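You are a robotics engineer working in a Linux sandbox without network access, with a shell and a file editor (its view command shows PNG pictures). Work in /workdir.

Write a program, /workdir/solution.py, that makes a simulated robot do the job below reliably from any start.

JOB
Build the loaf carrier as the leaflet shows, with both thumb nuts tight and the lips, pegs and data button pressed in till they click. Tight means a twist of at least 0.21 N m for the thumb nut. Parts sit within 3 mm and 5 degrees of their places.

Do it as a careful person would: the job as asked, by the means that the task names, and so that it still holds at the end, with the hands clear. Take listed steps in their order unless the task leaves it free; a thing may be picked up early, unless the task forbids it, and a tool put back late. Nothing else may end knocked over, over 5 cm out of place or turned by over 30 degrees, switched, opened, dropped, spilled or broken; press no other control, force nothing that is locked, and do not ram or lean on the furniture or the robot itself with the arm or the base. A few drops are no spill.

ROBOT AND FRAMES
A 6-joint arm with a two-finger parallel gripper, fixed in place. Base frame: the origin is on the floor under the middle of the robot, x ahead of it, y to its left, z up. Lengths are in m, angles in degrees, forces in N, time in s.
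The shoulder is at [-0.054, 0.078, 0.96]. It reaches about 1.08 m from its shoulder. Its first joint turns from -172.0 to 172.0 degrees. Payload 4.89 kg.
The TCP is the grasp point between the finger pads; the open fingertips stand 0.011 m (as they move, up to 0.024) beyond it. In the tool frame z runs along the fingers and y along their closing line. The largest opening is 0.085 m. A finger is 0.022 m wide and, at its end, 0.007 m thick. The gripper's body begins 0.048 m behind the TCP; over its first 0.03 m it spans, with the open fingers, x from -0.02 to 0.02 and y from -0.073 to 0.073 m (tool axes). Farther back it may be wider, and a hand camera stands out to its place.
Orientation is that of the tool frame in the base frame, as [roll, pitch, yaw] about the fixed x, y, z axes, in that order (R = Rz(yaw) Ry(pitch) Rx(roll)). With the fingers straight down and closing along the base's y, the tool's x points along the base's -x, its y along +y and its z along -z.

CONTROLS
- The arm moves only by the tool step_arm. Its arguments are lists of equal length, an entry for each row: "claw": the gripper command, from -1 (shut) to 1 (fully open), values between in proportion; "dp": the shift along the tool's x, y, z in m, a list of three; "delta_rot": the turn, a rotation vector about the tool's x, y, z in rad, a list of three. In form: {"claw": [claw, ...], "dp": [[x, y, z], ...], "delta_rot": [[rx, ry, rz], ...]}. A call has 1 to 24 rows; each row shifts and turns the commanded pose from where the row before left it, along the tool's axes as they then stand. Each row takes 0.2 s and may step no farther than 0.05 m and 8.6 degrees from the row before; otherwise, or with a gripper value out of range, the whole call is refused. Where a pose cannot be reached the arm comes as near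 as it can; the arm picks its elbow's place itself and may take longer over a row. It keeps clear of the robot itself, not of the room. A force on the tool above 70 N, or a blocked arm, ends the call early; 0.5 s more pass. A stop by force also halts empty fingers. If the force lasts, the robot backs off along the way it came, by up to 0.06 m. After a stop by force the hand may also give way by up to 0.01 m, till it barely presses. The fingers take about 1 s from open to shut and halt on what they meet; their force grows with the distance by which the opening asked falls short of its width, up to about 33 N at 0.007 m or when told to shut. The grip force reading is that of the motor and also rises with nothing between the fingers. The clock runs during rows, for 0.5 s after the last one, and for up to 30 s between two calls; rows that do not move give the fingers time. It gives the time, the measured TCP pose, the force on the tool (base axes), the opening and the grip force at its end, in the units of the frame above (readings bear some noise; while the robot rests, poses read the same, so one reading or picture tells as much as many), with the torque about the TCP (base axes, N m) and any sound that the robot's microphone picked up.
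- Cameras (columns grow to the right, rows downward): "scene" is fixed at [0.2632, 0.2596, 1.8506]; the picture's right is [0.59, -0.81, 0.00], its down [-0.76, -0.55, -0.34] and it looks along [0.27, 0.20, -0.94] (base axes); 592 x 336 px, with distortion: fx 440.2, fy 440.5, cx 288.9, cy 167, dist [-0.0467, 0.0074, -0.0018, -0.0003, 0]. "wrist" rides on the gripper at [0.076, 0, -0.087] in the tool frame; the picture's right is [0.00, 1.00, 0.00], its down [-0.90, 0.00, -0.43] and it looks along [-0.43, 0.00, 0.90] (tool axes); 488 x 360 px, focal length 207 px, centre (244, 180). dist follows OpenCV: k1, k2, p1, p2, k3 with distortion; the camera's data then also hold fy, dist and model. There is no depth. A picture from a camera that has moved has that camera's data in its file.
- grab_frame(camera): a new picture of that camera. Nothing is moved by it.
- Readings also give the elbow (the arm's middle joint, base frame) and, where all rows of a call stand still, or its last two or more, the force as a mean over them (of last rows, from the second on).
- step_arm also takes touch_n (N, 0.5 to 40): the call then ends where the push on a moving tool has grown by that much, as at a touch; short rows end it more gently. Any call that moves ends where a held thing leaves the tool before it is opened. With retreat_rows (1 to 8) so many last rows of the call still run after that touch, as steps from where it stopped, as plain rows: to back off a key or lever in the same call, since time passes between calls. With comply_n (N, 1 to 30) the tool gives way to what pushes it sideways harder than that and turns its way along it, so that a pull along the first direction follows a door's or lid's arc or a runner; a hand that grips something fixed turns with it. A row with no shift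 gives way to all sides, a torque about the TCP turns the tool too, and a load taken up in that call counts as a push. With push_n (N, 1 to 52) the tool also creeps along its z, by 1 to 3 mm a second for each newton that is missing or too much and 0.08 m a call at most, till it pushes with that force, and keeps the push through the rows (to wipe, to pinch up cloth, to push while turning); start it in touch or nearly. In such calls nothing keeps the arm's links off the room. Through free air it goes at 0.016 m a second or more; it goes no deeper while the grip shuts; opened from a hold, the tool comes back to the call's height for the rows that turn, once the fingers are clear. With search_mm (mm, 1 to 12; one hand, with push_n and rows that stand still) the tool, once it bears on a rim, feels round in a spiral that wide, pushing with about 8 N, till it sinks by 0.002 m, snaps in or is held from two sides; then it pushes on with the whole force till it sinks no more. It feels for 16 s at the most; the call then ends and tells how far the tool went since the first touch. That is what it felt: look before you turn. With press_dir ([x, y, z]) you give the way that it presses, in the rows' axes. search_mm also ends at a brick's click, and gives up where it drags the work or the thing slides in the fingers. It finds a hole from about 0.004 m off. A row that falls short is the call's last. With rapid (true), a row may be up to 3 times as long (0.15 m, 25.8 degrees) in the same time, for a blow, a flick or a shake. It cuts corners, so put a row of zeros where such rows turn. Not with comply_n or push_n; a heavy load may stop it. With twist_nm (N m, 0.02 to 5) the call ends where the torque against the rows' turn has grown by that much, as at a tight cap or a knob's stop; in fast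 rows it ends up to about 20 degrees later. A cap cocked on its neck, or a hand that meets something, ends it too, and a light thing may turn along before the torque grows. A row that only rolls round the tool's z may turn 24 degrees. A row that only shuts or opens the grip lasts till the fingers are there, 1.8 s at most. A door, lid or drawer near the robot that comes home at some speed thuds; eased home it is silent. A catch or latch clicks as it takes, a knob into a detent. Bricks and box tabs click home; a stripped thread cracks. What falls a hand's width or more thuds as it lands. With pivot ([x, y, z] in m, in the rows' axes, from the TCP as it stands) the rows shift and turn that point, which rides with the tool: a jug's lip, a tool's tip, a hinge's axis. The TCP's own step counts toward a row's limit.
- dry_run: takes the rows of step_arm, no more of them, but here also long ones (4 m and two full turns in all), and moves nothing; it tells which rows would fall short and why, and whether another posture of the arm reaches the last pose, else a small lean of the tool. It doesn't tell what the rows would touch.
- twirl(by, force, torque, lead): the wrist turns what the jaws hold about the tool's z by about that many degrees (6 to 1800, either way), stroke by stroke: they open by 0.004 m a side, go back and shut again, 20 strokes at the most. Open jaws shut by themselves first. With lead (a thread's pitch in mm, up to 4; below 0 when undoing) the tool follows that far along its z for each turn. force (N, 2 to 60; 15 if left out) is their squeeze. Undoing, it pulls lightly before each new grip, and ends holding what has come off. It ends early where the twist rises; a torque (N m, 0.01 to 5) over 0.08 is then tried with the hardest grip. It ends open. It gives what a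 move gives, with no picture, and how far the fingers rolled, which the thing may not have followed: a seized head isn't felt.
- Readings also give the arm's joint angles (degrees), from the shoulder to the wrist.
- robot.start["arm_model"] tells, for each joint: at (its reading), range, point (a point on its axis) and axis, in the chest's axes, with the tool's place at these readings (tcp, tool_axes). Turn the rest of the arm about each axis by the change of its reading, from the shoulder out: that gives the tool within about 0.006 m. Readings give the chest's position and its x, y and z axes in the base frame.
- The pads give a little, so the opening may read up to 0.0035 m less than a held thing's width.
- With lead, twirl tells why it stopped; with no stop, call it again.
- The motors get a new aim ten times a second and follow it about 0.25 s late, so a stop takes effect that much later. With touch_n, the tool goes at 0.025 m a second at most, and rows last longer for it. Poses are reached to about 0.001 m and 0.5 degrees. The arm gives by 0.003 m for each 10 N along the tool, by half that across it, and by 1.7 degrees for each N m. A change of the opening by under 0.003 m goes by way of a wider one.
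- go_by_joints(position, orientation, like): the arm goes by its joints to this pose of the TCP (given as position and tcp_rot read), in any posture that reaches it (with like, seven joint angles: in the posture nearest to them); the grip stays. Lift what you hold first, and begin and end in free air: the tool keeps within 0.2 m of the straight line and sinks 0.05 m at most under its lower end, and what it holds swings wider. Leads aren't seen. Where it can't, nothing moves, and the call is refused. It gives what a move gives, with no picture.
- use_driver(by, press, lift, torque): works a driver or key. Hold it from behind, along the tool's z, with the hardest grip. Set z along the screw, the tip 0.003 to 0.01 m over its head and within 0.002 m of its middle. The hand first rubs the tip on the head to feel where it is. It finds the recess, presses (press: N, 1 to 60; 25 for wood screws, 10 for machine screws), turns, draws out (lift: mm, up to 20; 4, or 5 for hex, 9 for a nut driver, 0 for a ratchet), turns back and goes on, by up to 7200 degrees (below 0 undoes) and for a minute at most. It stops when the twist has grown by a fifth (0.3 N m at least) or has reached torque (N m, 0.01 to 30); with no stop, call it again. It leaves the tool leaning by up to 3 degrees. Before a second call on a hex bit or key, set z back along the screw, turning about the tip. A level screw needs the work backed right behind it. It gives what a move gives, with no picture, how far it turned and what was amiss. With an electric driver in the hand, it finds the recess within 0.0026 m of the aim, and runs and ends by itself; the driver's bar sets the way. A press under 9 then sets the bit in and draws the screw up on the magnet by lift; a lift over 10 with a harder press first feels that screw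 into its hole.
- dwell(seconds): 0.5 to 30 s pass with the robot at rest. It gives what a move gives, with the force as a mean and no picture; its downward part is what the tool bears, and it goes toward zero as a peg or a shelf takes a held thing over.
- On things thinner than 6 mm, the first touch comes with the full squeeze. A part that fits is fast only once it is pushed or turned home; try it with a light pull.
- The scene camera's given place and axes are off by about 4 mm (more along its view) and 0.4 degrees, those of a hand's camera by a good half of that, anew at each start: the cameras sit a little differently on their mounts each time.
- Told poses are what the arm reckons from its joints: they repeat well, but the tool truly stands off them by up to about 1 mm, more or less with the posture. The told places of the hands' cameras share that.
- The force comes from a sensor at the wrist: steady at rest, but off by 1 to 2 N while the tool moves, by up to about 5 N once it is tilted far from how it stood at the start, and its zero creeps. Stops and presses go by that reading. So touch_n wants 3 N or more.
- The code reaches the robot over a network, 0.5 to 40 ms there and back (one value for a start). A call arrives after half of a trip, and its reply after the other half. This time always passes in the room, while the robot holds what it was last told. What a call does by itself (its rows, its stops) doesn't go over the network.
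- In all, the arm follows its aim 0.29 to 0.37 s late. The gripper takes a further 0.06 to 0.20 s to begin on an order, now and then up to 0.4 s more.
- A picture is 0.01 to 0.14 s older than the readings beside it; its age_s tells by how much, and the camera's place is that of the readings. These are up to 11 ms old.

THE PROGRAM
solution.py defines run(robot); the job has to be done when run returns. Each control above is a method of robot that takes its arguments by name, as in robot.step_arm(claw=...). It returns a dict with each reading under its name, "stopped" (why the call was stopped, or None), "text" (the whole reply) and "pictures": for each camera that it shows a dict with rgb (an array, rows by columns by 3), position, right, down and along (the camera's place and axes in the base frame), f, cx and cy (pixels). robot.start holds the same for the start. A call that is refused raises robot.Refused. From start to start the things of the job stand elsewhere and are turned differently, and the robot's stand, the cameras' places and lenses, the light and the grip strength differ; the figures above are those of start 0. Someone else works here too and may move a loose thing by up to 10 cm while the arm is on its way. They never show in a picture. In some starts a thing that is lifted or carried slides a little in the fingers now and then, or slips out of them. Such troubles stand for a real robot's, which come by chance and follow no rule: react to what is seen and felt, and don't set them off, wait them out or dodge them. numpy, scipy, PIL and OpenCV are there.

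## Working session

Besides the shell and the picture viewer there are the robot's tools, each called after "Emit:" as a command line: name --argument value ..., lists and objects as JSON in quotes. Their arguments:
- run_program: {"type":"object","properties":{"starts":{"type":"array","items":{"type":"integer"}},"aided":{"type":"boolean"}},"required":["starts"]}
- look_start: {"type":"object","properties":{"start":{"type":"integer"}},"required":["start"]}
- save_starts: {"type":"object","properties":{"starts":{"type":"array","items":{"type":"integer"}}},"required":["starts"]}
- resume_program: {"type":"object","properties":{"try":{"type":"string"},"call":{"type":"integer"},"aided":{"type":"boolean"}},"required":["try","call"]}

Start 0 reads:
t: 0.0
position: [0.2043, 0.448, 1.0356]
tcp_rot: [-180.0, 0.0, 180.0]
force: [0.0, 0.0, 0.0]
torque: [0.0, 0.0, 0.0]
width: 0.0853
grip_force: 0.2
joint angles: [55.6, -3.5, 0.0, 109.3, 105.8, 90.0, 55.6]
elbow: [0.0401, -0.0169, 1.3839]
chest position: [0.0, 0.0, 0.9599]
chest axes: [[1.0, 0.0, 0.0], [0.0, 1.0, 0.0], [0.0, 0.0, 1.0]]
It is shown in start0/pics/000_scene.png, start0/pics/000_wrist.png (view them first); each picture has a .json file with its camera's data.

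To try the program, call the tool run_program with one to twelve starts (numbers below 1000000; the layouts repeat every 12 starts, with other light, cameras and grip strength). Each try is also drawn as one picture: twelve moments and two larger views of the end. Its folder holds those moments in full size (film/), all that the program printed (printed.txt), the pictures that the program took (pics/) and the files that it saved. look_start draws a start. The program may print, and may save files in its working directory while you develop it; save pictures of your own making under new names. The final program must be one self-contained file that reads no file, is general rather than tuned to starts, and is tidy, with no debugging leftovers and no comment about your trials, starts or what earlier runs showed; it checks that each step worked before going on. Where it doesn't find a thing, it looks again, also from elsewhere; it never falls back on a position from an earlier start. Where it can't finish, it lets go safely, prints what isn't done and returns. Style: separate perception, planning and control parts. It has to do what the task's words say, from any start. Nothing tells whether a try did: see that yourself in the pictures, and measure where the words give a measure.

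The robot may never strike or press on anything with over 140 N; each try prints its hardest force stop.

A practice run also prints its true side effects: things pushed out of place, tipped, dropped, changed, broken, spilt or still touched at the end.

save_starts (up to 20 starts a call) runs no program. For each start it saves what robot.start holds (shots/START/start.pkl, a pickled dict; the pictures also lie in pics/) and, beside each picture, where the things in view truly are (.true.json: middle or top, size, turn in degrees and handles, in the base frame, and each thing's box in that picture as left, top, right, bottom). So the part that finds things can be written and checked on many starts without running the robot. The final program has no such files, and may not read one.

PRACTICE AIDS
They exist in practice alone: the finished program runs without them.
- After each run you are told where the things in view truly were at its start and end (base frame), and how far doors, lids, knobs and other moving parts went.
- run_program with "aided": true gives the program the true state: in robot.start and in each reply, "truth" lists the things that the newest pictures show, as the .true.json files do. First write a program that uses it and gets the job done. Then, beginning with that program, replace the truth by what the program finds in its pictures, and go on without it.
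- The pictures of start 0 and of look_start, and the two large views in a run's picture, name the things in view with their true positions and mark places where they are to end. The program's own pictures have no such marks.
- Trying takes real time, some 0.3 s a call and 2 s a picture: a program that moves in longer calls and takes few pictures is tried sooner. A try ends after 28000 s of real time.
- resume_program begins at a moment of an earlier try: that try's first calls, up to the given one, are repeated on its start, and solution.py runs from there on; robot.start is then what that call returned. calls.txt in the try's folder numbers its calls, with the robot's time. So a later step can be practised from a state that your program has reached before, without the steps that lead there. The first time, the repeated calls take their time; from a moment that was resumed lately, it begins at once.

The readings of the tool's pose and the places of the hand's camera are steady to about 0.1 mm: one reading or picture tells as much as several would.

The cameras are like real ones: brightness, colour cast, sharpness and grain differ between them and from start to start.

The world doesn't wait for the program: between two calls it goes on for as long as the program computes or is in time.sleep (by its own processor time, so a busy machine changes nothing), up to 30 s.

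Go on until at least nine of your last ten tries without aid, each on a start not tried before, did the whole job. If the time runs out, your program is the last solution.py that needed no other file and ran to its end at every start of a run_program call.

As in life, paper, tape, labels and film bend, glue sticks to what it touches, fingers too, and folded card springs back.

```bash
cd /workdir && ls -laR . | head -50 && for f in start0/pics/*.json; do echo $f; cat $f; echo; done; nproc; free -g; python3 -c "import numpy, scipy, cv2, PIL; print(numpy.__version__, scipy.__version__, cv2.__version__, PIL.__version__)"
```

```text
.:
total 16
drwxr-xr-x  4 agent agent 4096 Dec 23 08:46 .
drwxr-xr-x 22 root  root  4096 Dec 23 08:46 ..
drwxr-xr-x  2 agent agent 4096 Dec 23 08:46 pics
drwxr-xr-x  3 agent agent 4096 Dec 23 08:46 start0

./pics:
total 8
drwxr-xr-x 2 agent agent 4096 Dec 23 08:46 .
drwxr-xr-x 4 agent agent 4096 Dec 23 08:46 ..

./start0:
total 12
drwxr-xr-x 3 agent agent 4096 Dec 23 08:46 .
drwxr-xr-x 4 agent agent 4096 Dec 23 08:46 ..
drwxr-xr-x 2 agent agent 4096 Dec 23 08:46 pics

./start0/pics:
total 600
drwxr-xr-x 2 agent agent   4096 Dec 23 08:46 .
drwxr-xr-x 3 agent agent   4096 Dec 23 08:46 ..
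-rw-r--r-- 1 agent agent    278 Jan  1  1970 000_scene.json
-rw-r--r-- 1 agent agent 339818 Jan  1  1970 000_scene.png
-rw-r--r-- 1 agent agent    197 Jan  1  1970 000_wrist.json
-rw-r--r-- 1 agent agent 254386 Jan  1  1970 000_wrist.png
start0/pics/000_scene.json
{"position": [0.2632, 0.2596, 1.8506], "right": [0.5884, -0.8085, 0.0], "down": [-0.7616, -0.5543, -0.3359], "along": [0.2716, 0.1976, -0.9419], "f": 440.2, "cx": 288.9, "cy": 167.0, "fy": 440.5, "dist": [-0.0467, 0.0074, -0.0018, -0.0003, 0], "model": "radial", "age_s": 0.053}
start0/pics/000_wrist.json
{"position": [0.1288, 0.4477, 1.1222], "right": [-0.0003, 1.0, -0.0006], "down": [0.9026, 0.0005, 0.4306], "along": [0.4306, -0.0005, -0.9026], "f": 206.6, "cx": 244.0, "cy": 180.0, "age_s": 0.036}
2
               total        used        free      shared  buff/cache   available
Mem:               3           0           3           0           0           3
Swap:              0           0           0
2.3.5 1.16.1 4.12.0 12.3.0
```

View /workdir/start0/pics/000_scene.png

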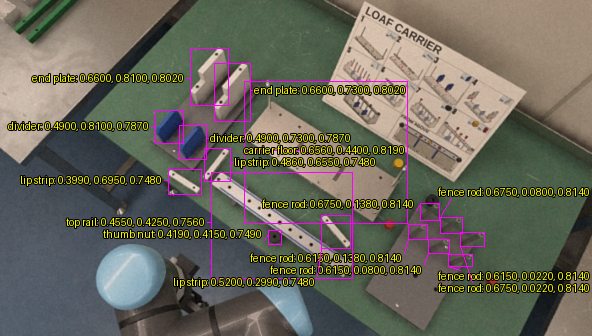

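View /workdir/start0/pics/000_wrist.png

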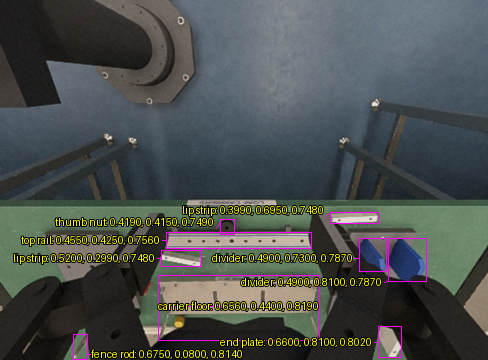

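Emit:
save_starts --starts '[0,1,2,3,4,5,6,7,8,9,10,11]'

```text
shots/0: start.pkl, pics/000_scene.true.json, pics/000_wrist.true.json
shots/1: start.pkl, pics/000_scene.true.json, pics/000_wrist.true.json
shots/2: start.pkl, pics/000_scene.true.json, pics/000_wrist.true.json
shots/3: start.pkl, pics/000_scene.true.json, pics/000_wrist.true.json
shots/4: start.pkl, pics/000_scene.true.json, pics/000_wrist.true.json
shots/5: start.pkl, pics/000_scene.true.json, pics/000_wrist.true.json
shots/6: start.pkl, pics/000_scene.true.json, pics/000_wrist.true.json
shots/7: start.pkl, pics/000_scene.true.json, pics/000_wrist.true.json
shots/8: start.pkl, pics/000_scene.true.json, pics/000_wrist.true.json
shots/9: start.pkl, pics/000_scene.true.json, pics/000_wrist.true.json
shots/10: start.pkl, pics/000_scene.true.json, pics/000_wrist.true.json
shots/11: start.pkl, pics/000_scene.true.json, pics/000_wrist.true.json
```

```bash
cd /workdir && ls -R shots/0 && cat shots/0/pics/000_scene.true.json && echo && cat shots/0/pics/000_wrist.true.json && python3 -c "
import pickle
s=pickle.load(open('shots/0/start.pkl','rb'))
for k,v in s.items():
    if k=='pictures':
        for c,p in v.items():
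            print(c,{a:(b if a!='rgb' else b.shape) for a,b in p.items()})
    else: print(k,repr(v))
"
```

```text
shots/0:
pics
start.pkl

shots/0/pics:
000_scene.json
000_scene.png
000_scene.true.json
000_wrist.json
000_wrist.png
000_wrist.true.json
{"time_s": 0.0, "things": [{"name": "carrier floor", "centre": [0.656, 0.44, 0.819], "size": [0.408, 0.132, 0.157], "yaw": -89.0, "tilt": 0, "foot_top_z": [0.74, 0.897], "box": [244, 81, 407, 223]}, {"name": "end plate", "centre": [0.66, 0.81, 0.802], "size": [0.016, 0.132, 0.116], "yaw": -90.0, "tilt": 0, "foot_top_z": [0.744, 0.86], "box": [190, 48, 228, 105]}, {"name": "divider", "centre": [0.49, 0.81, 0.787], "size": [0.01, 0.08, 0.085], "yaw": -90.0, "tilt": 0, "foot_top_z": [0.745, 0.83], "box": [155, 110, 183, 143]}, {"name": "end plate", "centre": [0.66, 0.73, 0.802], "size": [0.016, 0.132, 0.116], "yaw": -90.0, "tilt": 0, "foot_top_z": [0.744, 0.86], "box": [214, 63, 250, 121]}, {"name": "divider", "centre": [0.49, 0.73, 0.787], "size": [0.01, 0.08, 0.085], "yaw": -90.0, "tilt": 0, "foot_top_z": [0.745, 0.83], "box": [179, 125, 206, 159]}, {"name": "fence rod", "centre": [0.615, 0.138, 0.814], "size": [0.012, 0.012, 0.138], "yaw": -90.0, "tilt": 0, "foot_top_z": [0.745, 0.883], "box": [408, 224, 427, 239]}, {"name": "fence rod", "centre": [0.615, 0.08, 0.814], "size": [0.012, 0.012, 0.138], "yaw": -90.0, "tilt": 0, "foot_top_z": [0.745, 0.883], "box": [428, 239, 449, 253]}, {"name": "fence rod", "centre": [0.615, 0.022, 0.814], "size": [0.012, 0.012, 0.138], "yaw": -90.0, "tilt": 0, "foot_top_z": [0.745, 0.883], "box": [448, 254, 472, 266]}, {"name": "fence rod", "centre": [0.675, 0.138, 0.814], "size": [0.012, 0.012, 0.138], "yaw": -90.0, "tilt": 0, "foot_top_z": [0.745, 0.883], "box": [420, 203, 439, 220]}, {"name":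 "fence rod", "centre": [0.675, 0.08, 0.814], "size": [0.012, 0.012, 0.138], "yaw": -90.0, "tilt": 0, "foot_top_z": [0.745, 0.883], "box": [440, 217, 462, 233]}, {"name": "fence rod", "centre": [0.675, 0.022, 0.814], "size": [0.012, 0.012, 0.138], "yaw": -90.0, "tilt": 0, "foot_top_z": [0.745, 0.883], "box": [460, 232, 484, 246]}, {"name": "top rail", "centre": [0.455, 0.425, 0.756], "size": [0.408, 0.04, 0.008], "yaw": -90.0, "tilt": 0, "foot_top_z": [0.752, 0.76], "box": [211, 172, 352, 278]}, {"name": "lip strip", "centre": [0.399, 0.695, 0.748], "size": [0.096, 0.014, 0.016], "yaw": -87.0, "tilt": 0, "foot_top_z": [0.74, 0.756], "box": [168, 169, 201, 194]}, {"name": "lip strip", "centre": [0.486, 0.655, 0.748], "size": [0.096, 0.014, 0.016], "yaw": 2.0, "tilt": 0, "foot_top_z": [0.74, 0.756], "box": [204, 148, 230, 181]}, {"name": "lip strip", "centre": [0.52, 0.299, 0.748], "size": [0.096, 0.014, 0.016], "yaw": 74.0, "tilt": 0, "foot_top_z": [0.74, 0.756], "box": [321, 215, 350, 248]}, {"name": "thumb nut", "centre": [0.419, 0.415, 0.749], "size": [0.032, 0.032, 0.019], "yaw": -143.0, "tilt": 0, "foot_top_z": [0.74, 0.759], "box": [268, 230, 281, 244]}]}
{"time_s": 0.0, "things": [{"name": "carrier floor", "centre": [0.656, 0.44, 0.819], "size": [0.408, 0.132, 0.157], "yaw": -89.0, "tilt": 0, "foot_top_z": [0.74, 0.897], "box": [158, 275, 319, 340]}, {"name": "end plate", "centre": [0.66, 0.81, 0.802], "size": [0.016, 0.132, 0.116], "yaw": -90.0, "tilt": 0, "foot_top_z": [0.744, 0.86], "box": [378, 326, 401, 357]}, {"name": "divider", "centre": [0.49, 0.81, 0.787], "size": [0.01, 0.08, 0.085], "yaw": -90.0, "tilt": 0, "foot_top_z": [0.745, 0.83], "box": [388, 238, 426, 281]}, {"name": "end plate", "centre": [0.66, 0.73, 0.802], "size": [0.016, 0.132, 0.116], "yaw":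 -90.0, "tilt": 0, "foot_top_z": [0.744, 0.86]}, {"name": "divider", "centre": [0.49, 0.73, 0.787], "size": [0.01, 0.08, 0.085], "yaw": -90.0, "tilt": 0, "foot_top_z": [0.745, 0.83], "box": [359, 238, 386, 271]}, {"name": "fence rod", "centre": [0.615, 0.138, 0.814], "size": [0.012, 0.012, 0.138], "yaw": -90.0, "tilt": 0, "foot_top_z": [0.745, 0.883]}, {"name": "fence rod", "centre": [0.615, 0.08, 0.814], "size": [0.012, 0.012, 0.138], "yaw": -90.0, "tilt": 0, "foot_top_z": [0.745, 0.883]}, {"name": "fence rod", "centre": [0.615, 0.022, 0.814], "size": [0.012, 0.012, 0.138], "yaw": -90.0, "tilt": 0, "foot_top_z": [0.745, 0.883]}, {"name": "fence rod", "centre": [0.675, 0.138, 0.814], "size": [0.012, 0.012, 0.138], "yaw": -90.0, "tilt": 0, "foot_top_z": [0.745, 0.883]}, {"name": "fence rod", "centre": [0.675, 0.08, 0.814], "size": [0.012, 0.012, 0.138], "yaw": -90.0, "tilt": 0, "foot_top_z": [0.745, 0.883], "box": [73, 334, 87, 359]}, {"name": "fence rod", "centre": [0.675, 0.022, 0.814], "size": [0.012, 0.012, 0.138], "yaw": -90.0, "tilt": 0, "foot_top_z": [0.745, 0.883]}, {"name": "top rail", "centre": [0.455, 0.425, 0.756], "size": [0.408, 0.04, 0.008], "yaw": -90.0, "tilt": 0, "foot_top_z": [0.752, 0.76], "box": [166, 232, 311, 248]}, {"name": "lip strip", "centre": [0.399, 0.695, 0.748], "size": [0.096, 0.014, 0.016], "yaw": -87.0, "tilt": 0, "foot_top_z": [0.74, 0.756], "box": [330, 212, 378, 223]}, {"name": "lip strip", "centre": [0.486, 0.655, 0.748], "size": [0.096, 0.014, 0.016], "yaw": 2.0, "tilt": 0, "foot_top_z": [0.74, 0.756]}, {"name": "lip strip", "centre": [0.52, 0.299, 0.748], "size": [0.096, 0.014, 0.016], "yaw": 74.0, "tilt": 0, "foot_top_z": [0.74, 0.756], "box": [161, 250, 201, 266]}, {"name": "thumb nut", "centre": [0.419, 0.415, 0.749], "size": [0.032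, 0.032, 0.019], "yaw": -143.0, "tilt": 0, "foot_top_z": [0.74, 0.759], "box": [220, 219, 234, 234]}]}stopped None
text 't: 0.0\nposition: [0.2043, 0.448, 1.0356]\ntcp_rot: [-180.0, 0.0, 180.0]\nforce: [0.0, 0.0, 0.0]\ntorque: [0.0, 0.0, 0.0]\nwidth: 0.0853\ngrip_force: 0.2\njoint angles: [55.6, -3.5, 0.0, 109.3, 105.8, 90.0, 55.6]\nelbow: [0.0401, -0.0169, 1.3839]\nchest position: [0.0, 0.0, 0.9599]\nchest axes: [[1.0, 0.0, 0.0], [0.0, 1.0, 0.0], [0.0, 0.0, 1.0]]'
t 0.0
position [0.2043, 0.448, 1.0356]
tcp_rot [-180.0, 0.0, 180.0]
force [0.0, 0.0, 0.0]
torque [0.0, 0.0, 0.0]
width 0.0853
grip_force 0.2
joint angles [55.6, -3.5, 0.0, 109.3, 105.8, 90.0, 55.6]
elbow [0.0401, -0.0169, 1.3839]
chest position [0.0, 0.0, 0.9599]
chest axes [[1.0, 0.0, 0.0], [0.0, 1.0, 0.0], [0.0, 0.0, 1.0]]
scene {'position': array([0.2632, 0.2596, 1.8506]), 'right': array([ 0.5884, -0.8085,  0.    ]), 'down': array([-0.7616, -0.5543, -0.3359]), 'along': array([ 0.2716,  0.1976, -0.9419]), 'f': 440.2, 'cx': 288.9, 'cy': 167.0, 'fy': 440.5, 'dist': array([-0.0467,  0.0074, -0.0018, -0.0003,  0.    ]), 'model': 'radial', 'age_s': 0.053, 'rgb': (336, 592, 3)}
wrist {'position': array([0.1288, 0.4477, 1.1222]), 'right': array([-3.e-04,  1.e+00, -6.e-04]), 'down': array([9.026e-01, 5.000e-04, 4.306e-01]), 'along': array([ 4.306e-01, -5.000e-04, -9.026e-01]), 'f': 206.6, 'cx': 244.0, 'cy': 180.0, 'age_s': 0.036, 'rgb': (360, 488, 3)}
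arm_model {'at': [55.59, -3.5, 0.0, 109.28, 105.75, 89.97, 55.62], 'range': [[-170.0, 170.0], [-95.0, 112.0], [0.0, 0.0], [2.0, 164.0], [-66.0, 273.0], [-170.0, 170.0], [-175.0, 175.0]], 'point': [[0.06, 0.0, 0.0], [-0.0538, 0.078, 0.0], [-0.0538, 0.078, 0.0], [0.0395, -0.0175, 0.4242], [0.2527, 0.2937, 0.3176], [0.148, 0.3655, 0.3176], [0.2044, 0.448, 0.2176]], 'axis': [[0.0, 0.0, 1.0], [-0.825, 0.5652, 0.0], [0.0, 0.0, 0.0], [-0.825, 0.5652, 0.0], [0.825, -0.5652, 0.0], [-0.5652, -0.825, 0.0004], [-0.0007, 0.0, -1.0]], 'slides': [False, False, False, False, False, False, False], 'tcp': [0.2043, 0.448, 0.0755], 'tool_axes': [[-1.0, 0.0006, 0.0007], [0.0006, 1.0, 0.0], [-0.0007, 0.0, -1.0]]}
```

```bash
cd /workdir && mkdir -p v && python3 -c "
import cv2, numpy as np
im=cv2.imread('shots/0/pics/000_scene.png')
cv2.imwrite('v/s0.png',cv2.resize(im,None,fx=3,fy=3,interpolation=cv2.INTER_CUBIC))
ims=[cv2.imread(f'shots/{i}/pics/000_scene.png') for i in range(12)]
print([i.shape for i in ims])
cv2.imwrite('v/all.png',np.vstack([np.hstack(ims[i*3:i*3+3]) for i in range(4)]))
ims=[cv2.imread(f'shots/{i}/pics/000_wrist.png') for i in range(12)]
cv2.imwrite('v/allw.png',np.vstack([np.hstack(ims[i*4:i*4+4]) for i in range(3)]))
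"
```

```text
[(336, 592, 3), (336, 592, 3), (336, 592, 3), (336, 592, 3), (336, 592, 3), (336, 592, 3), (336, 592, 3), (336, 592, 3), (336, 592, 3), (336, 592, 3), (336, 592, 3), (336, 592, 3)]
```

View /workdir/v/s0.png

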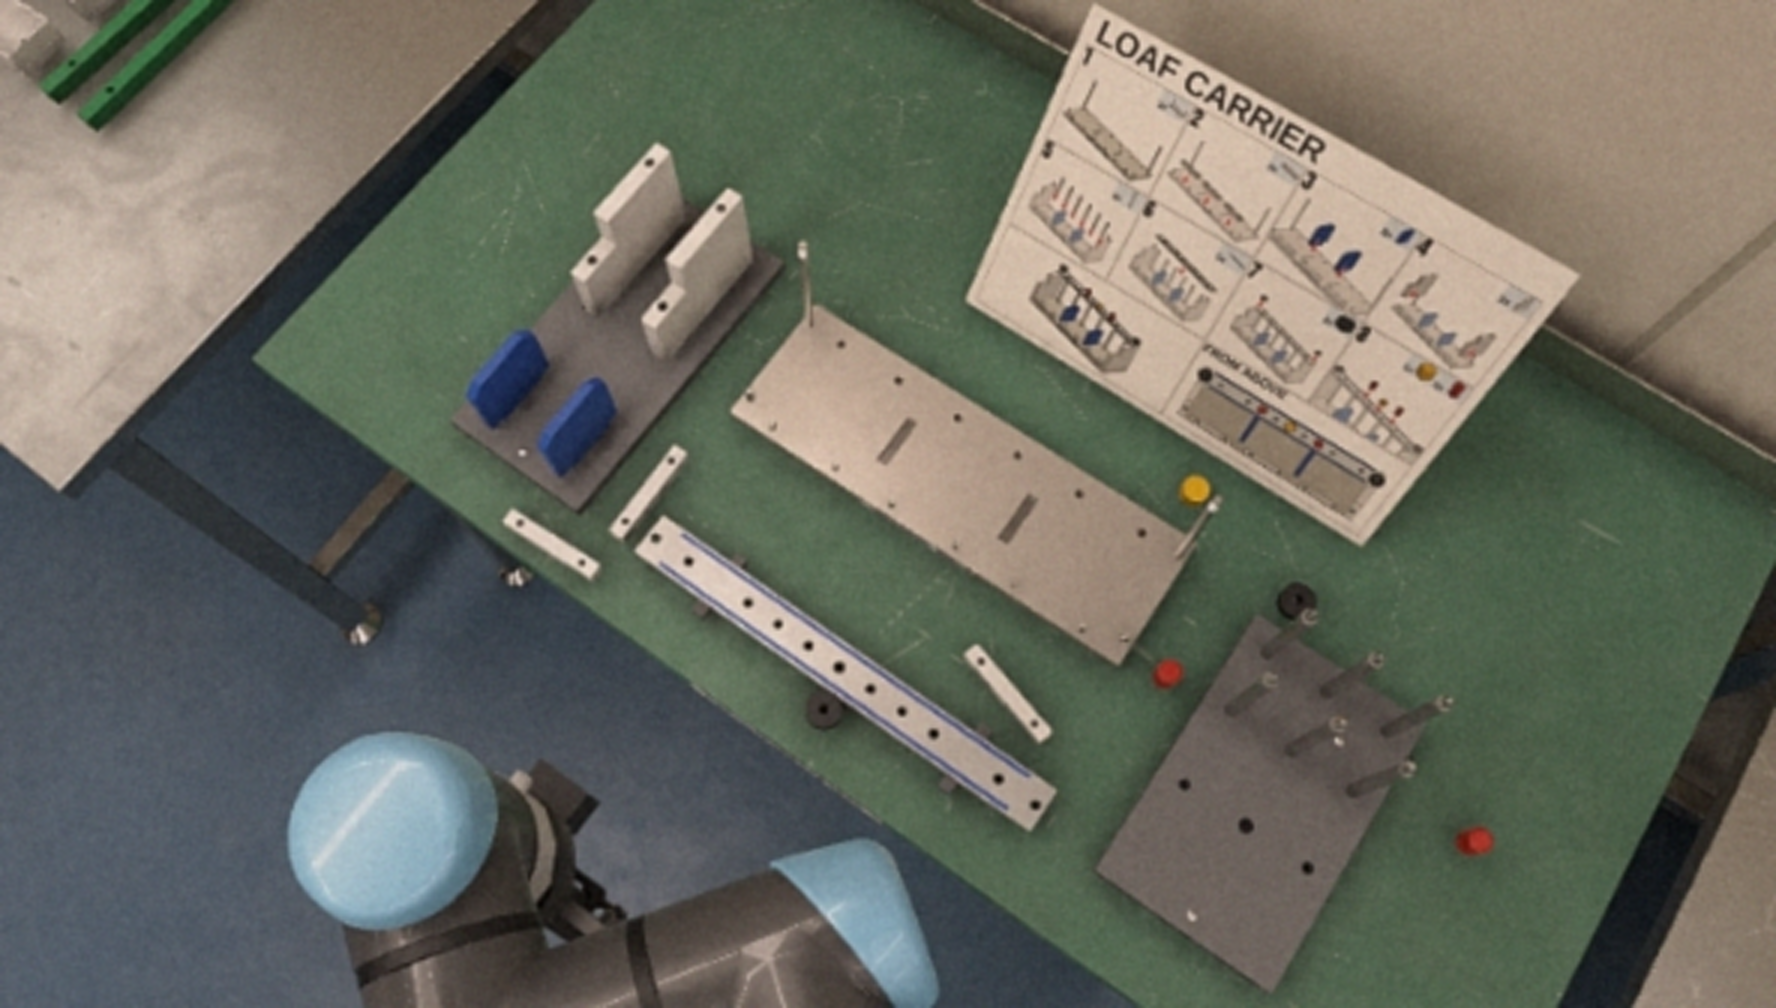

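View /workdir/v/all.png

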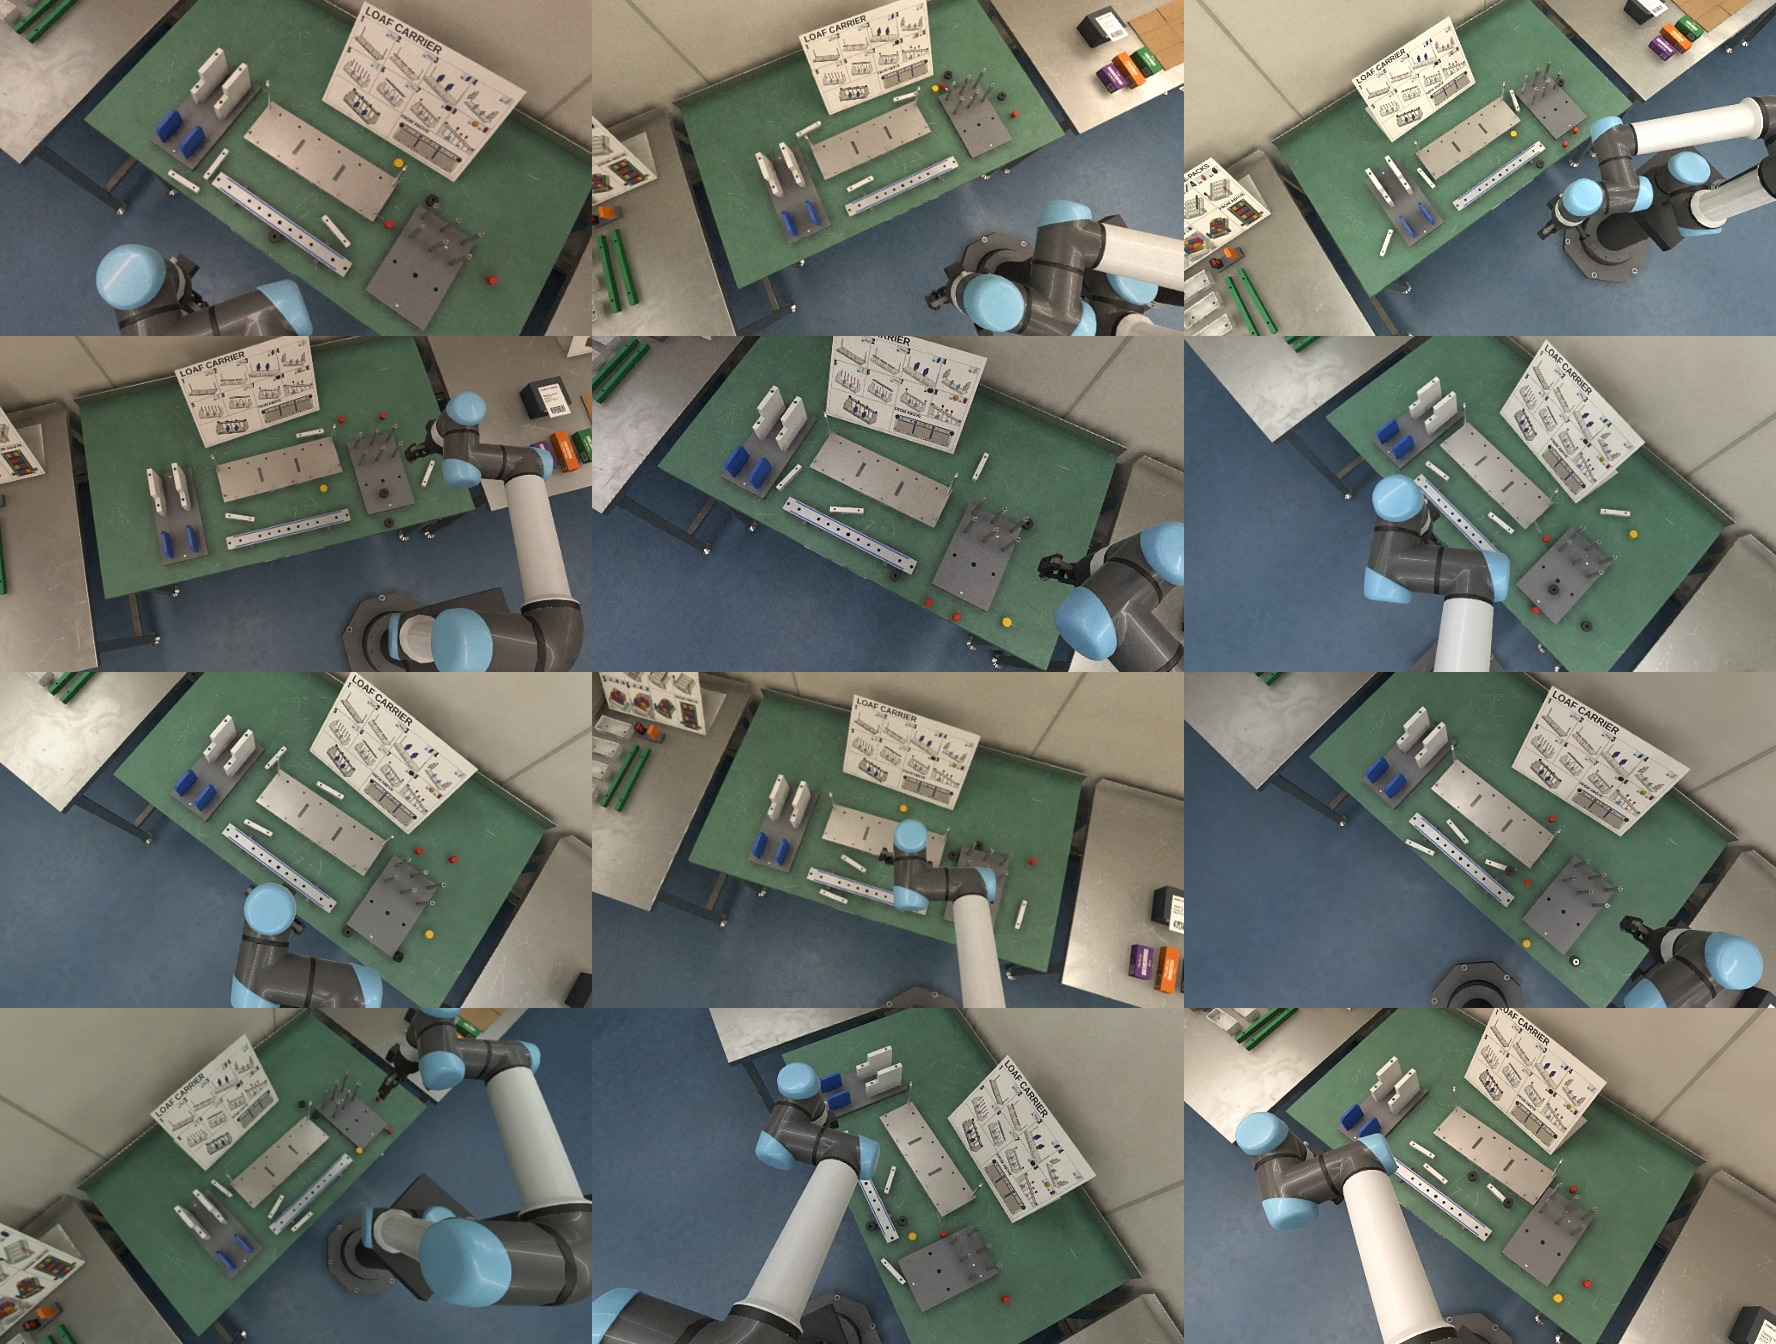

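View /workdir/v/allw.png

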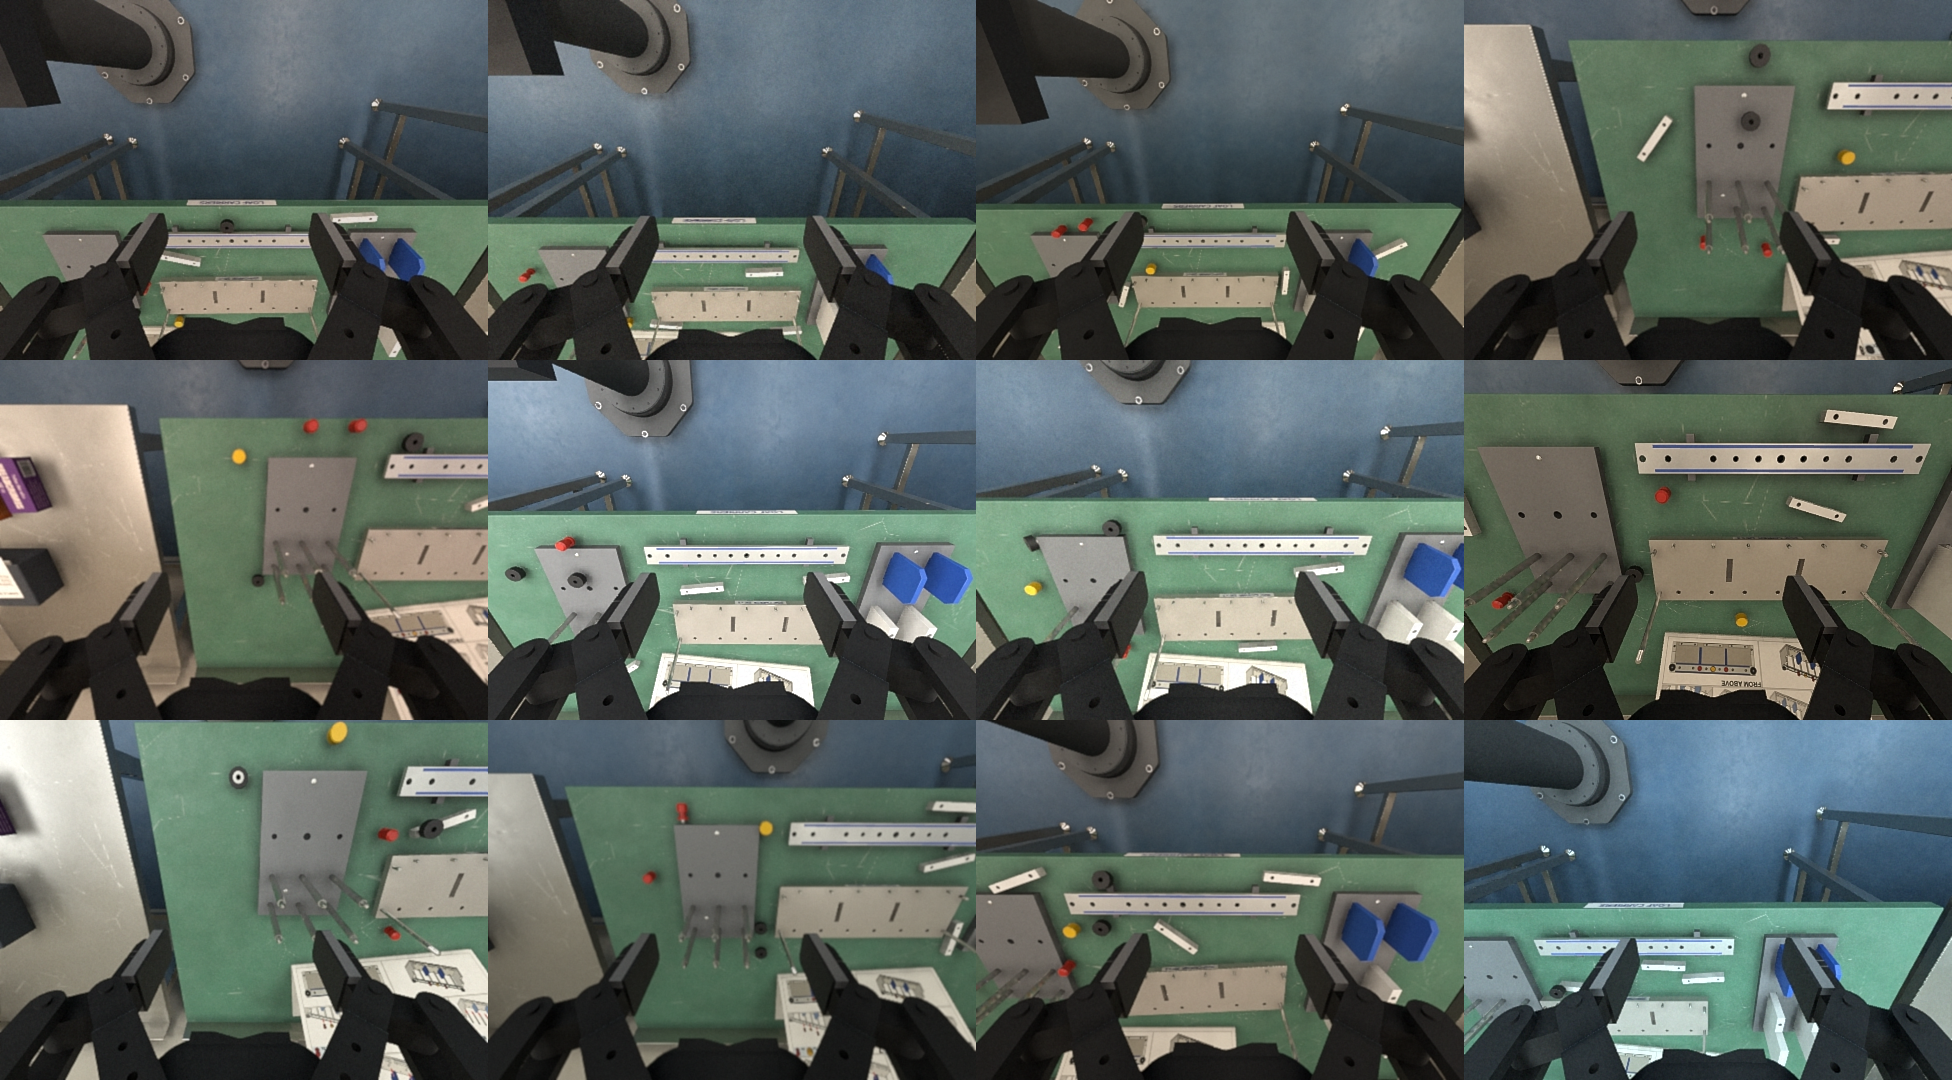

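```bash
cd /workdir && python3 -c "
import json,pickle
for i in range(12):
    seen={}
    for c in ('scene','wrist'):
        for t in json.load(open(f'shots/{i}/pics/000_{c}.true.json'))['things']:
            seen[(t['name'],tuple(t['centre']))]=t
    s=pickle.load(open(f'shots/{i}/start.pkl','rb'))
    print('== start',i,s['position'],s['tcp_rot'],s['joint angles'],s['chest position'], s['pictures']['scene']['position'], s['pictures']['wrist']['f'])
    rods=[]
    for k,t in sorted(seen.items()):
        if t['name']=='fence rod': rods.append(t['centre'][:2]); continue
        print('  ',t['name'],t['centre'],t['size'] if i==0 or t['name'] not in('carrier floor','end plate','divider','top rail','lip strip') else '',t['yaw'],t['tilt'],t['foot_top_z'],{a:b for a,b in t.items() if a not in('name','centre','size','yaw','tilt','foot_top_z','box')} or '')
    print('   rods',rods)
"
```

```text
== start 0 [0.2043, 0.448, 1.0356] [-180.0, 0.0, 180.0] [55.6, -3.5, 0.0, 109.3, 105.8, 90.0, 55.6] [0.0, 0.0, 0.9599] [0.2632 0.2596 1.8506] 206.6
   carrier floor [0.656, 0.44, 0.819] [0.408, 0.132, 0.157] -89.0 0 [0.74, 0.897] 
   divider [0.49, 0.73, 0.787] [0.01, 0.08, 0.085] -90.0 0 [0.745, 0.83] 
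   divider [0.49, 0.81, 0.787] [0.01, 0.08, 0.085] -90.0 0 [0.745, 0.83] 
   end plate [0.66, 0.73, 0.802] [0.016, 0.132, 0.116] -90.0 0 [0.744, 0.86] 
   end plate [0.66, 0.81, 0.802] [0.016, 0.132, 0.116] -90.0 0 [0.744, 0.86] 
   lip strip [0.399, 0.695, 0.748] [0.096, 0.014, 0.016] -87.0 0 [0.74, 0.756] 
   lip strip [0.486, 0.655, 0.748] [0.096, 0.014, 0.016] 2.0 0 [0.74, 0.756] 
   lip strip [0.52, 0.299, 0.748] [0.096, 0.014, 0.016] 74.0 0 [0.74, 0.756] 
   thumb nut [0.419, 0.415, 0.749] [0.032, 0.032, 0.019] -143.0 0 [0.74, 0.759] 
   top rail [0.455, 0.425, 0.756] [0.408, 0.04, 0.008] -90.0 0 [0.752, 0.76] 
   rods [[0.615, 0.022], [0.615, 0.08], [0.615, 0.138], [0.675, 0.022], [0.675, 0.08], [0.675, 0.138]]
== start 1 [0.2476, 0.4169, 1.0482] [-180.0, 0.0, -179.9] [48.7, -5.9, 0.0, 109.6, 103.7, 90.0, 48.6] [-0.0001, 0.0001, 0.96] [0.3735 0.5378 1.8307] 206.6
   carrier floor [0.752, 0.403, 0.819]  -89.0 0 [0.74, 0.897] 
   divider [0.59, 0.68, 0.787]  -90.0 0 [0.745, 0.83] 
   divider [0.59, 0.76, 0.787]  -90.0 0 [0.745, 0.83] 
   end plate [0.76, 0.68, 0.802]  -90.0 0 [0.744, 0.86] 
   end plate [0.76, 0.76, 0.802]  -90.0 0 [0.744, 0.86] 
   lip strip [0.622, 0.502, 0.748]  -87.0 0 [0.74, 0.756] 
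   lip strip [0.85, 0.217, 0.748]  82.0 0 [0.74, 0.756] 
   lip strip [0.883, 0.589, 0.748]  -84.0 0 [0.74, 0.756] 
   thumb nut [0.703, -0.106, 0.749] [0.032, 0.032, 0.019] -62.0 0 [0.74, 0.759] 
   top rail [0.555, 0.375, 0.756]  -90.0 0 [0.752, 0.76] 
   rods [[0.715, -0.028], [0.715, 0.03], [0.715, 0.088], [0.775, -0.028], [0.775, 0.03], [0.775, 0.088]]
== start 2 [0.1728, 0.4636, 1.07] [180.0, 0.0, 180.0] [60.0, -3.7, 0.0, 104.3, 100.6, 90.0, 60.0] [-0.0003, 0.0, 0.9601] [0.126  0.7878 2.1641] 206.6
   carrier floor [0.65, 0.425, 0.819]  -90.0 0 [0.74, 0.897] 
   divider [0.49, 0.73, 0.787]  -90.0 0 [0.745, 0.83] 
   divider [0.49, 0.81, 0.787]  -90.0 0 [0.745, 0.83] 
   end plate [0.66, 0.73, 0.802]  -90.0 0 [0.744, 0.86] 
   end plate [0.66, 0.81, 0.802]  -90.0 0 [0.744, 0.86] 
   lip strip [0.497, 0.901, 0.748]  -53.0 0 [0.74, 0.756] 
   lip strip [0.612, 0.652, 0.748]  -177.0 0 [0.74, 0.756] 
   lip strip [0.67, 0.183, 0.748]  159.0 0 [0.74, 0.756] 
   thumb nut [0.623, -0.019, 0.749] [0.032, 0.032, 0.019] -115.0 0 [0.74, 0.759] 
   top rail [0.455, 0.425, 0.756]  -90.0 0 [0.752, 0.76] 
   rods [[0.615, 0.022], [0.615, 0.08], [0.615, 0.138], [0.675, 0.022], [0.675, 0.08], [0.675, 0.138]]
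== start 3 [0.5597, -0.0295, 1.0364] [-179.9, -0.1, -180.0] [-18.8, 0.7, 0.0, 105.0, 105.7, 90.1, -18.8] [0.0, -0.0, 0.9601] [0.235  0.4313 2.1633] 206.6
   carrier floor [0.714, 0.358, 0.819]  -89.0 0 [0.74, 0.897] 
   divider [0.54, 0.68, 0.787]  -90.0 0 [0.745, 0.83] 
   divider [0.54, 0.76, 0.787]  -90.0 0 [0.745, 0.83] 
   end plate [0.71, 0.68, 0.802]  -90.0 0 [0.744, 0.86] 
   end plate [0.71, 0.76, 0.802]  -90.0 0 [0.744, 0.86] 
   lip strip [0.579, -0.127, 0.748]  -38.0 0 [0.74, 0.756] 
   lip strip [0.582, 0.521, 0.748]  -112.0 0 [0.74, 0.756] 
   lip strip [0.814, 0.224, 0.748]  -91.0 0 [0.74, 0.756] 
   thumb nut [0.544, 0.042, 0.765] [0.032, 0.032, 0.019] -18.0 0 [0.756, 0.775] 
   top rail [0.505, 0.375, 0.756]  -90.0 0 [0.752, 0.76] 
   rods [[0.665, -0.028], [0.665, 0.03], [0.665, 0.088], [0.725, -0.028], [0.725, 0.03], [0.725, 0.088]]
== start 4 [0.5898, -0.0999, 1.0778] [180.0, 0.0, 180.0] [-25.1, 4.8, 0.0, 94.6, 99.4, 90.0, -25.1] [0.0001, -0.0001, 0.9599] [0.3387 0.1773 1.7921] 206.6
   carrier floor [0.75, 0.375, 0.819]  -90.0 0 [0.74, 0.897] 
   divider [0.59, 0.68, 0.787]  -90.0 0 [0.745, 0.83] 
   divider [0.59, 0.76, 0.787]  -90.0 0 [0.745, 0.83] 
   end plate [0.76, 0.68, 0.802]  -90.0 0 [0.744, 0.86] 
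   end plate [0.76, 0.76, 0.802]  -90.0 0 [0.744, 0.86] 
   lip strip [0.617, 0.415, 0.748]  -66.0 0 [0.74, 0.756] 
   lip strip [0.628, 0.617, 0.748]  169.0 0 [0.74, 0.756] 
   lip strip [0.926, 0.126, 0.748]  -1.0 0 [0.74, 0.756] 
   thumb nut [0.82, -0.063, 0.749] [0.032, 0.032, 0.019] 0.0 0 [0.74, 0.759] 
   top rail [0.555, 0.375, 0.756]  -90.0 0 [0.752, 0.76] 
   rods [[0.715, -0.028], [0.715, 0.03], [0.715, 0.088], [0.775, -0.028], [0.775, 0.03], [0.775, 0.088]]
== start 5 [0.3212, 0.3943, 1.0372] [-179.9, -0.1, 180.0] [40.0, -3.2, 0.0, 108.7, 105.4, 90.0, 40.0] [0.0, 0.0, 0.96] [0.2812 0.1851 1.8357] 206.6
   carrier floor [0.654, 0.462, 0.819]  -91.0 0 [0.74, 0.897] 
   divider [0.49, 0.73, 0.787]  -90.0 0 [0.745, 0.83] 
   divider [0.49, 0.81, 0.787]  -90.0 0 [0.745, 0.83] 
   end plate [0.66, 0.73, 0.802]  -90.0 0 [0.744, 0.86] 
   end plate [0.66, 0.81, 0.802]  -90.0 0 [0.744, 0.86] 
   lip strip [0.522, 0.603, 0.748]  -83.0 0 [0.74, 0.756] 
   lip strip [0.546, 0.329, 0.748]  -84.0 0 [0.74, 0.756] 
   lip strip [0.838, 0.094, 0.748]  -50.0 0 [0.74, 0.756] 
   thumb nut [0.508, 0.072, 0.765] [0.032, 0.032, 0.019] -172.0 0 [0.756, 0.775] 
   top rail [0.455, 0.425, 0.756]  -90.0 0 [0.752, 0.76] 
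   rods [[0.615, 0.022], [0.615, 0.08], [0.615, 0.138], [0.675, 0.022], [0.675, 0.08], [0.675, 0.138]]
== start 6 [0.4504, 0.3456, 1.0258] [180.0, 0.0, 180.0] [26.6, 4.0, 0.0, 103.2, 107.2, 90.0, 26.6] [-0.0001, 0.0001, 0.9601] [0.4569 0.3216 1.8523] 206.6
   carrier floor [0.75, 0.406, 0.819]  -89.0 0 [0.74, 0.897] 
   divider [0.59, 0.73, 0.787]  -90.0 0 [0.745, 0.83] 
   divider [0.59, 0.81, 0.787]  -90.0 0 [0.745, 0.83] 
   end plate [0.76, 0.73, 0.802]  -90.0 0 [0.744, 0.86] 
   end plate [0.76, 0.81, 0.802]  -90.0 0 [0.744, 0.86] 
   lip strip [0.617, 0.55, 0.748]  -81.0 0 [0.74, 0.756] 
   lip strip [0.836, 0.648, 0.748]  176.0 0 [0.74, 0.756] 
   lip strip [0.852, 0.441, 0.748]  95.0 0 [0.74, 0.756] 
   thumb nut [0.553, -0.015, 0.752] [0.032, 0.032, 0.019] -57.0 36 [0.732, 0.772] 
   top rail [0.555, 0.425, 0.756]  -90.0 0 [0.752, 0.76] 
   rods [[0.715, 0.022], [0.715, 0.08], [0.715, 0.138], [0.775, 0.022], [0.775, 0.08], [0.775, 0.138]]
== start 7 [0.5081, 0.2723, 0.9888] [180.0, -0.1, 180.0] [16.5, 6.2, 0.0, 106.6, 112.7, 90.0, 16.5] [0.0, -0.0001, 0.9598] [0.1937 0.2429 2.1879] 206.6
   carrier floor [0.65, 0.375, 0.819]  -90.0 0 [0.74, 0.897] 
   divider [0.49, 0.68, 0.787]  -90.0 0 [0.745, 0.83] 
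   divider [0.49, 0.76, 0.787]  -90.0 0 [0.745, 0.83] 
   end plate [0.66, 0.68, 0.802]  -90.0 0 [0.744, 0.86] 
   end plate [0.66, 0.76, 0.802]  -90.0 0 [0.744, 0.86] 
   lip strip [0.406, 0.475, 0.748]  85.0 0 [0.74, 0.756] 
   lip strip [0.529, -0.128, 0.748]  176.0 0 [0.74, 0.756] 
   lip strip [0.532, 0.447, 0.748]  74.0 0 [0.74, 0.756] 
   thumb nut [0.716, 0.06, 0.749] [0.032, 0.032, 0.019] 133.0 0 [0.74, 0.759] 
   top rail [0.455, 0.375, 0.756]  -90.0 0 [0.752, 0.76] 
   rods [[0.615, -0.028], [0.615, 0.03], [0.615, 0.088], [0.675, -0.028], [0.675, 0.03], [0.675, 0.088]]
== start 8 [0.56, 0.0177, 1.0469] [180.0, 0.0, 180.0] [-13.5, 0.3, 0.0, 103.9, 104.2, 90.0, -13.5] [0.0, 0.0, 0.9599] [0.3739 0.3498 1.8296] 206.6
   carrier floor [0.634, 0.498, 0.819]  -88.0 0 [0.74, 0.897] 
   divider [0.49, 0.78, 0.787]  -90.0 0 [0.745, 0.83] 
   divider [0.49, 0.86, 0.787]  -90.0 0 [0.745, 0.83] 
   end plate [0.66, 0.78, 0.802]  -90.0 0 [0.744, 0.86] 
   end plate [0.66, 0.86, 0.802]  -90.0 0 [0.744, 0.86] 
   lip strip [0.398, 0.597, 0.748]  -74.0 0 [0.74, 0.756] 
   lip strip [0.514, 0.541, 0.748]  -98.0 0 [0.74, 0.756] 
   lip strip [0.519, 0.366, 0.748]  -69.0 0 [0.74, 0.756] 
   thumb nut [0.449, 0.009, 0.749] [0.032, 0.032, 0.019] -74.0 180 [0.74, 0.759] 
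   top rail [0.455, 0.475, 0.756]  -90.0 0 [0.752, 0.76] 
   rods [[0.615, 0.072], [0.615, 0.13], [0.615, 0.188], [0.675, 0.072], [0.675, 0.13], [0.675, 0.188]]
== start 9 [0.4264, -0.1929, 1.0838] [180.0, -0.1, -180.0] [-46.6, -13.2, 0.0, 110.2, 97.0, 90.1, -46.6] [-0.0, 0.0, 0.96] [0.2939 0.3639 1.7821] 206.6
   carrier floor [0.581, 0.12, 0.819]  -90.0 0 [0.74, 0.897] 
   divider [0.44, 0.43, 0.787]  -90.0 0 [0.745, 0.83] 
   divider [0.44, 0.51, 0.787]  -90.0 0 [0.745, 0.83] 
   end plate [0.61, 0.43, 0.802]  -90.0 0 [0.744, 0.86] 
   end plate [0.61, 0.51, 0.802]  -90.0 0 [0.744, 0.86] 
   lip strip [0.356, 0.229, 0.748]  88.0 0 [0.74, 0.756] 
   lip strip [0.462, 0.259, 0.748]  -74.0 0 [0.74, 0.756] 
   lip strip [0.655, 0.358, 0.748]  -172.0 0 [0.74, 0.756] 
   thumb nut [0.624, -0.121, 0.749] [0.032, 0.032, 0.019] 179.0 0 [0.74, 0.759] 
   top rail [0.405, 0.125, 0.756]  -90.0 0 [0.752, 0.76] 
   rods [[0.565, -0.278], [0.565, -0.22], [0.565, -0.162], [0.625, -0.278], [0.625, -0.22], [0.625, -0.162]]
== start 10 [0.3169, 0.493, 1.0004] [180.0, 0.0, -180.0] [48.5, 9.7, 0.0, 100.6, 110.4, 90.0, 48.5] [-0.0, -0.0, 0.96] [0.2918 0.0755 1.8351] 206.6
   carrier floor [0.628, 0.431, 0.819]  -86.0 0 [0.74, 0.897] 
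   divider [0.44, 0.73, 0.787]  -90.0 0 [0.745, 0.83] 
   divider [0.44, 0.81, 0.787]  -90.0 0 [0.745, 0.83] 
   end plate [0.61, 0.73, 0.802]  -90.0 0 [0.744, 0.86] 
   end plate [0.61, 0.81, 0.802]  -90.0 0 [0.744, 0.86] 
   lip strip [0.358, 0.613, 0.748]  85.0 0 [0.74, 0.756] 
   lip strip [0.365, 0.139, 0.748]  -72.0 0 [0.74, 0.756] 
   lip strip [0.482, 0.406, 0.748]  -132.0 0 [0.74, 0.756] 
   thumb nut [0.459, 0.265, 0.749] [0.032, 0.032, 0.019] -98.0 0 [0.74, 0.759] 
   top rail [0.405, 0.425, 0.756]  -90.0 0 [0.752, 0.76] 
   rods [[0.565, 0.022], [0.565, 0.08], [0.565, 0.138], [0.625, 0.022], [0.625, 0.08], [0.625, 0.138]]
== start 11 [0.2113, 0.5774, 1.02] [-180.0, 0.0, -180.0] [62.3, 14.3, 0.0, 91.9, 106.3, 90.0, 62.4] [0.0, -0.0, 0.9599] [0.2071 0.1422 1.822 ] 206.6
   carrier floor [0.636, 0.37, 0.819]  -90.0 0 [0.74, 0.897] 
   divider [0.44, 0.73, 0.787]  -90.0 0 [0.745, 0.83] 
   divider [0.44, 0.81, 0.787]  -90.0 0 [0.745, 0.83] 
   end plate [0.61, 0.73, 0.802]  -90.0 0 [0.744, 0.86] 
   end plate [0.61, 0.81, 0.802]  -90.0 0 [0.744, 0.86] 
   lip strip [0.464, 0.477, 0.748]  -93.0 0 [0.74, 0.756] 
   lip strip [0.502, 0.565, 0.748]  94.0 0 [0.74, 0.756] 
   lip strip [0.531, 0.272, 0.748]  -98.0 0 [0.74, 0.756] 
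   thumb nut [0.53, 0.377, 0.749] [0.032, 0.032, 0.019] -157.0 0 [0.74, 0.759] 
   top rail [0.405, 0.425, 0.756]  -90.0 0 [0.752, 0.76] 
   rods [[0.565, 0.022], [0.565, 0.08], [0.565, 0.138], [0.625, 0.022], [0.625, 0.08], [0.625, 0.138]]
```

```bash
cd /workdir && cat > dev.py <<'EOF'
import json, pickle, numpy as np, cv2
def load_cam(png):
    c=json.load(open(png.replace('.png','.json')))
    for k in ('position','right','down','along'): c[k]=np.array(c[k],float)
    c['rgb']=cv2.imread(png)[:,:,::-1].copy()
    return c
def K(c): return np.array([[c['f'],0,c['cx']],[0,c.get('fy',c['f']),c['cy']],[0,0,1.]])
def ray(c,uv):
    uv=np.array(uv,float).reshape(-1,1,2)
    n=cv2.undistortPoints(uv,K(c),np.array(c.get('dist',[0]*5),float)).reshape(-1,2)
    d=n[:,:1]*c['right']+n[:,1:]*c['down']+c['along']
    return d/np.linalg.norm(d,axis=1,keepdims=True)
def onz(c,uv,z):
    d=ray(c,uv); t=(z-c['position'][2])/d[:,2]
    return c['position']+d*t[:,None]
def proj(c,P):
    P=np.array(P,float).reshape(-1,3)-c['position']
    q=np.stack([P@c['right'],P@c['down'],P@c['along']],1)
    return cv2.projectPoints(q,np.zeros(3),np.zeros(3),K(c),np.array(c.get('dist',[0]*5),float))[0].reshape(-1,2)
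def tri(obs):
    A=np.zeros((3,3));b=np.zeros(3)
    for c,uv in obs:
        d=ray(c,uv)[0];M=np.eye(3)-np.outer(d,d);A+=M;b+=M@c['position']
    return np.linalg.solve(A,b)
EOF
python3 -c "
from dev import *
c0=load_cam('shots/0/pics/000_scene.png');c2=load_cam('shots/2/pics/000_scene.png')
for a,b in [((1093/3,5/3),(1352-1184,73)),((1579/3,276/3),(1449-1184,17)),((1362/3,545/3),(1463-1184,88)),((967/3,300/3),(1389-1184,141))]:
    print(tri([(c0,a),(c2,b)]))
print(onz(c0,[(255/3,358/3),(1770/3,500/3),(1040/3,40/3)],0.74))
"

```

```text
[1.19506995 0.63604073 0.70311857]
[1.35158164 0.03633647 0.50224701]
[ 1.316233   -0.02066581 -0.25833026]
[1.0286683  0.64694685 0.28867696]
[[ 0.36051162  1.03985225  0.74      ]
 [ 1.0683721  -0.1739977   0.74      ]
 [ 1.09343079  0.64384019  0.74      ]]
```

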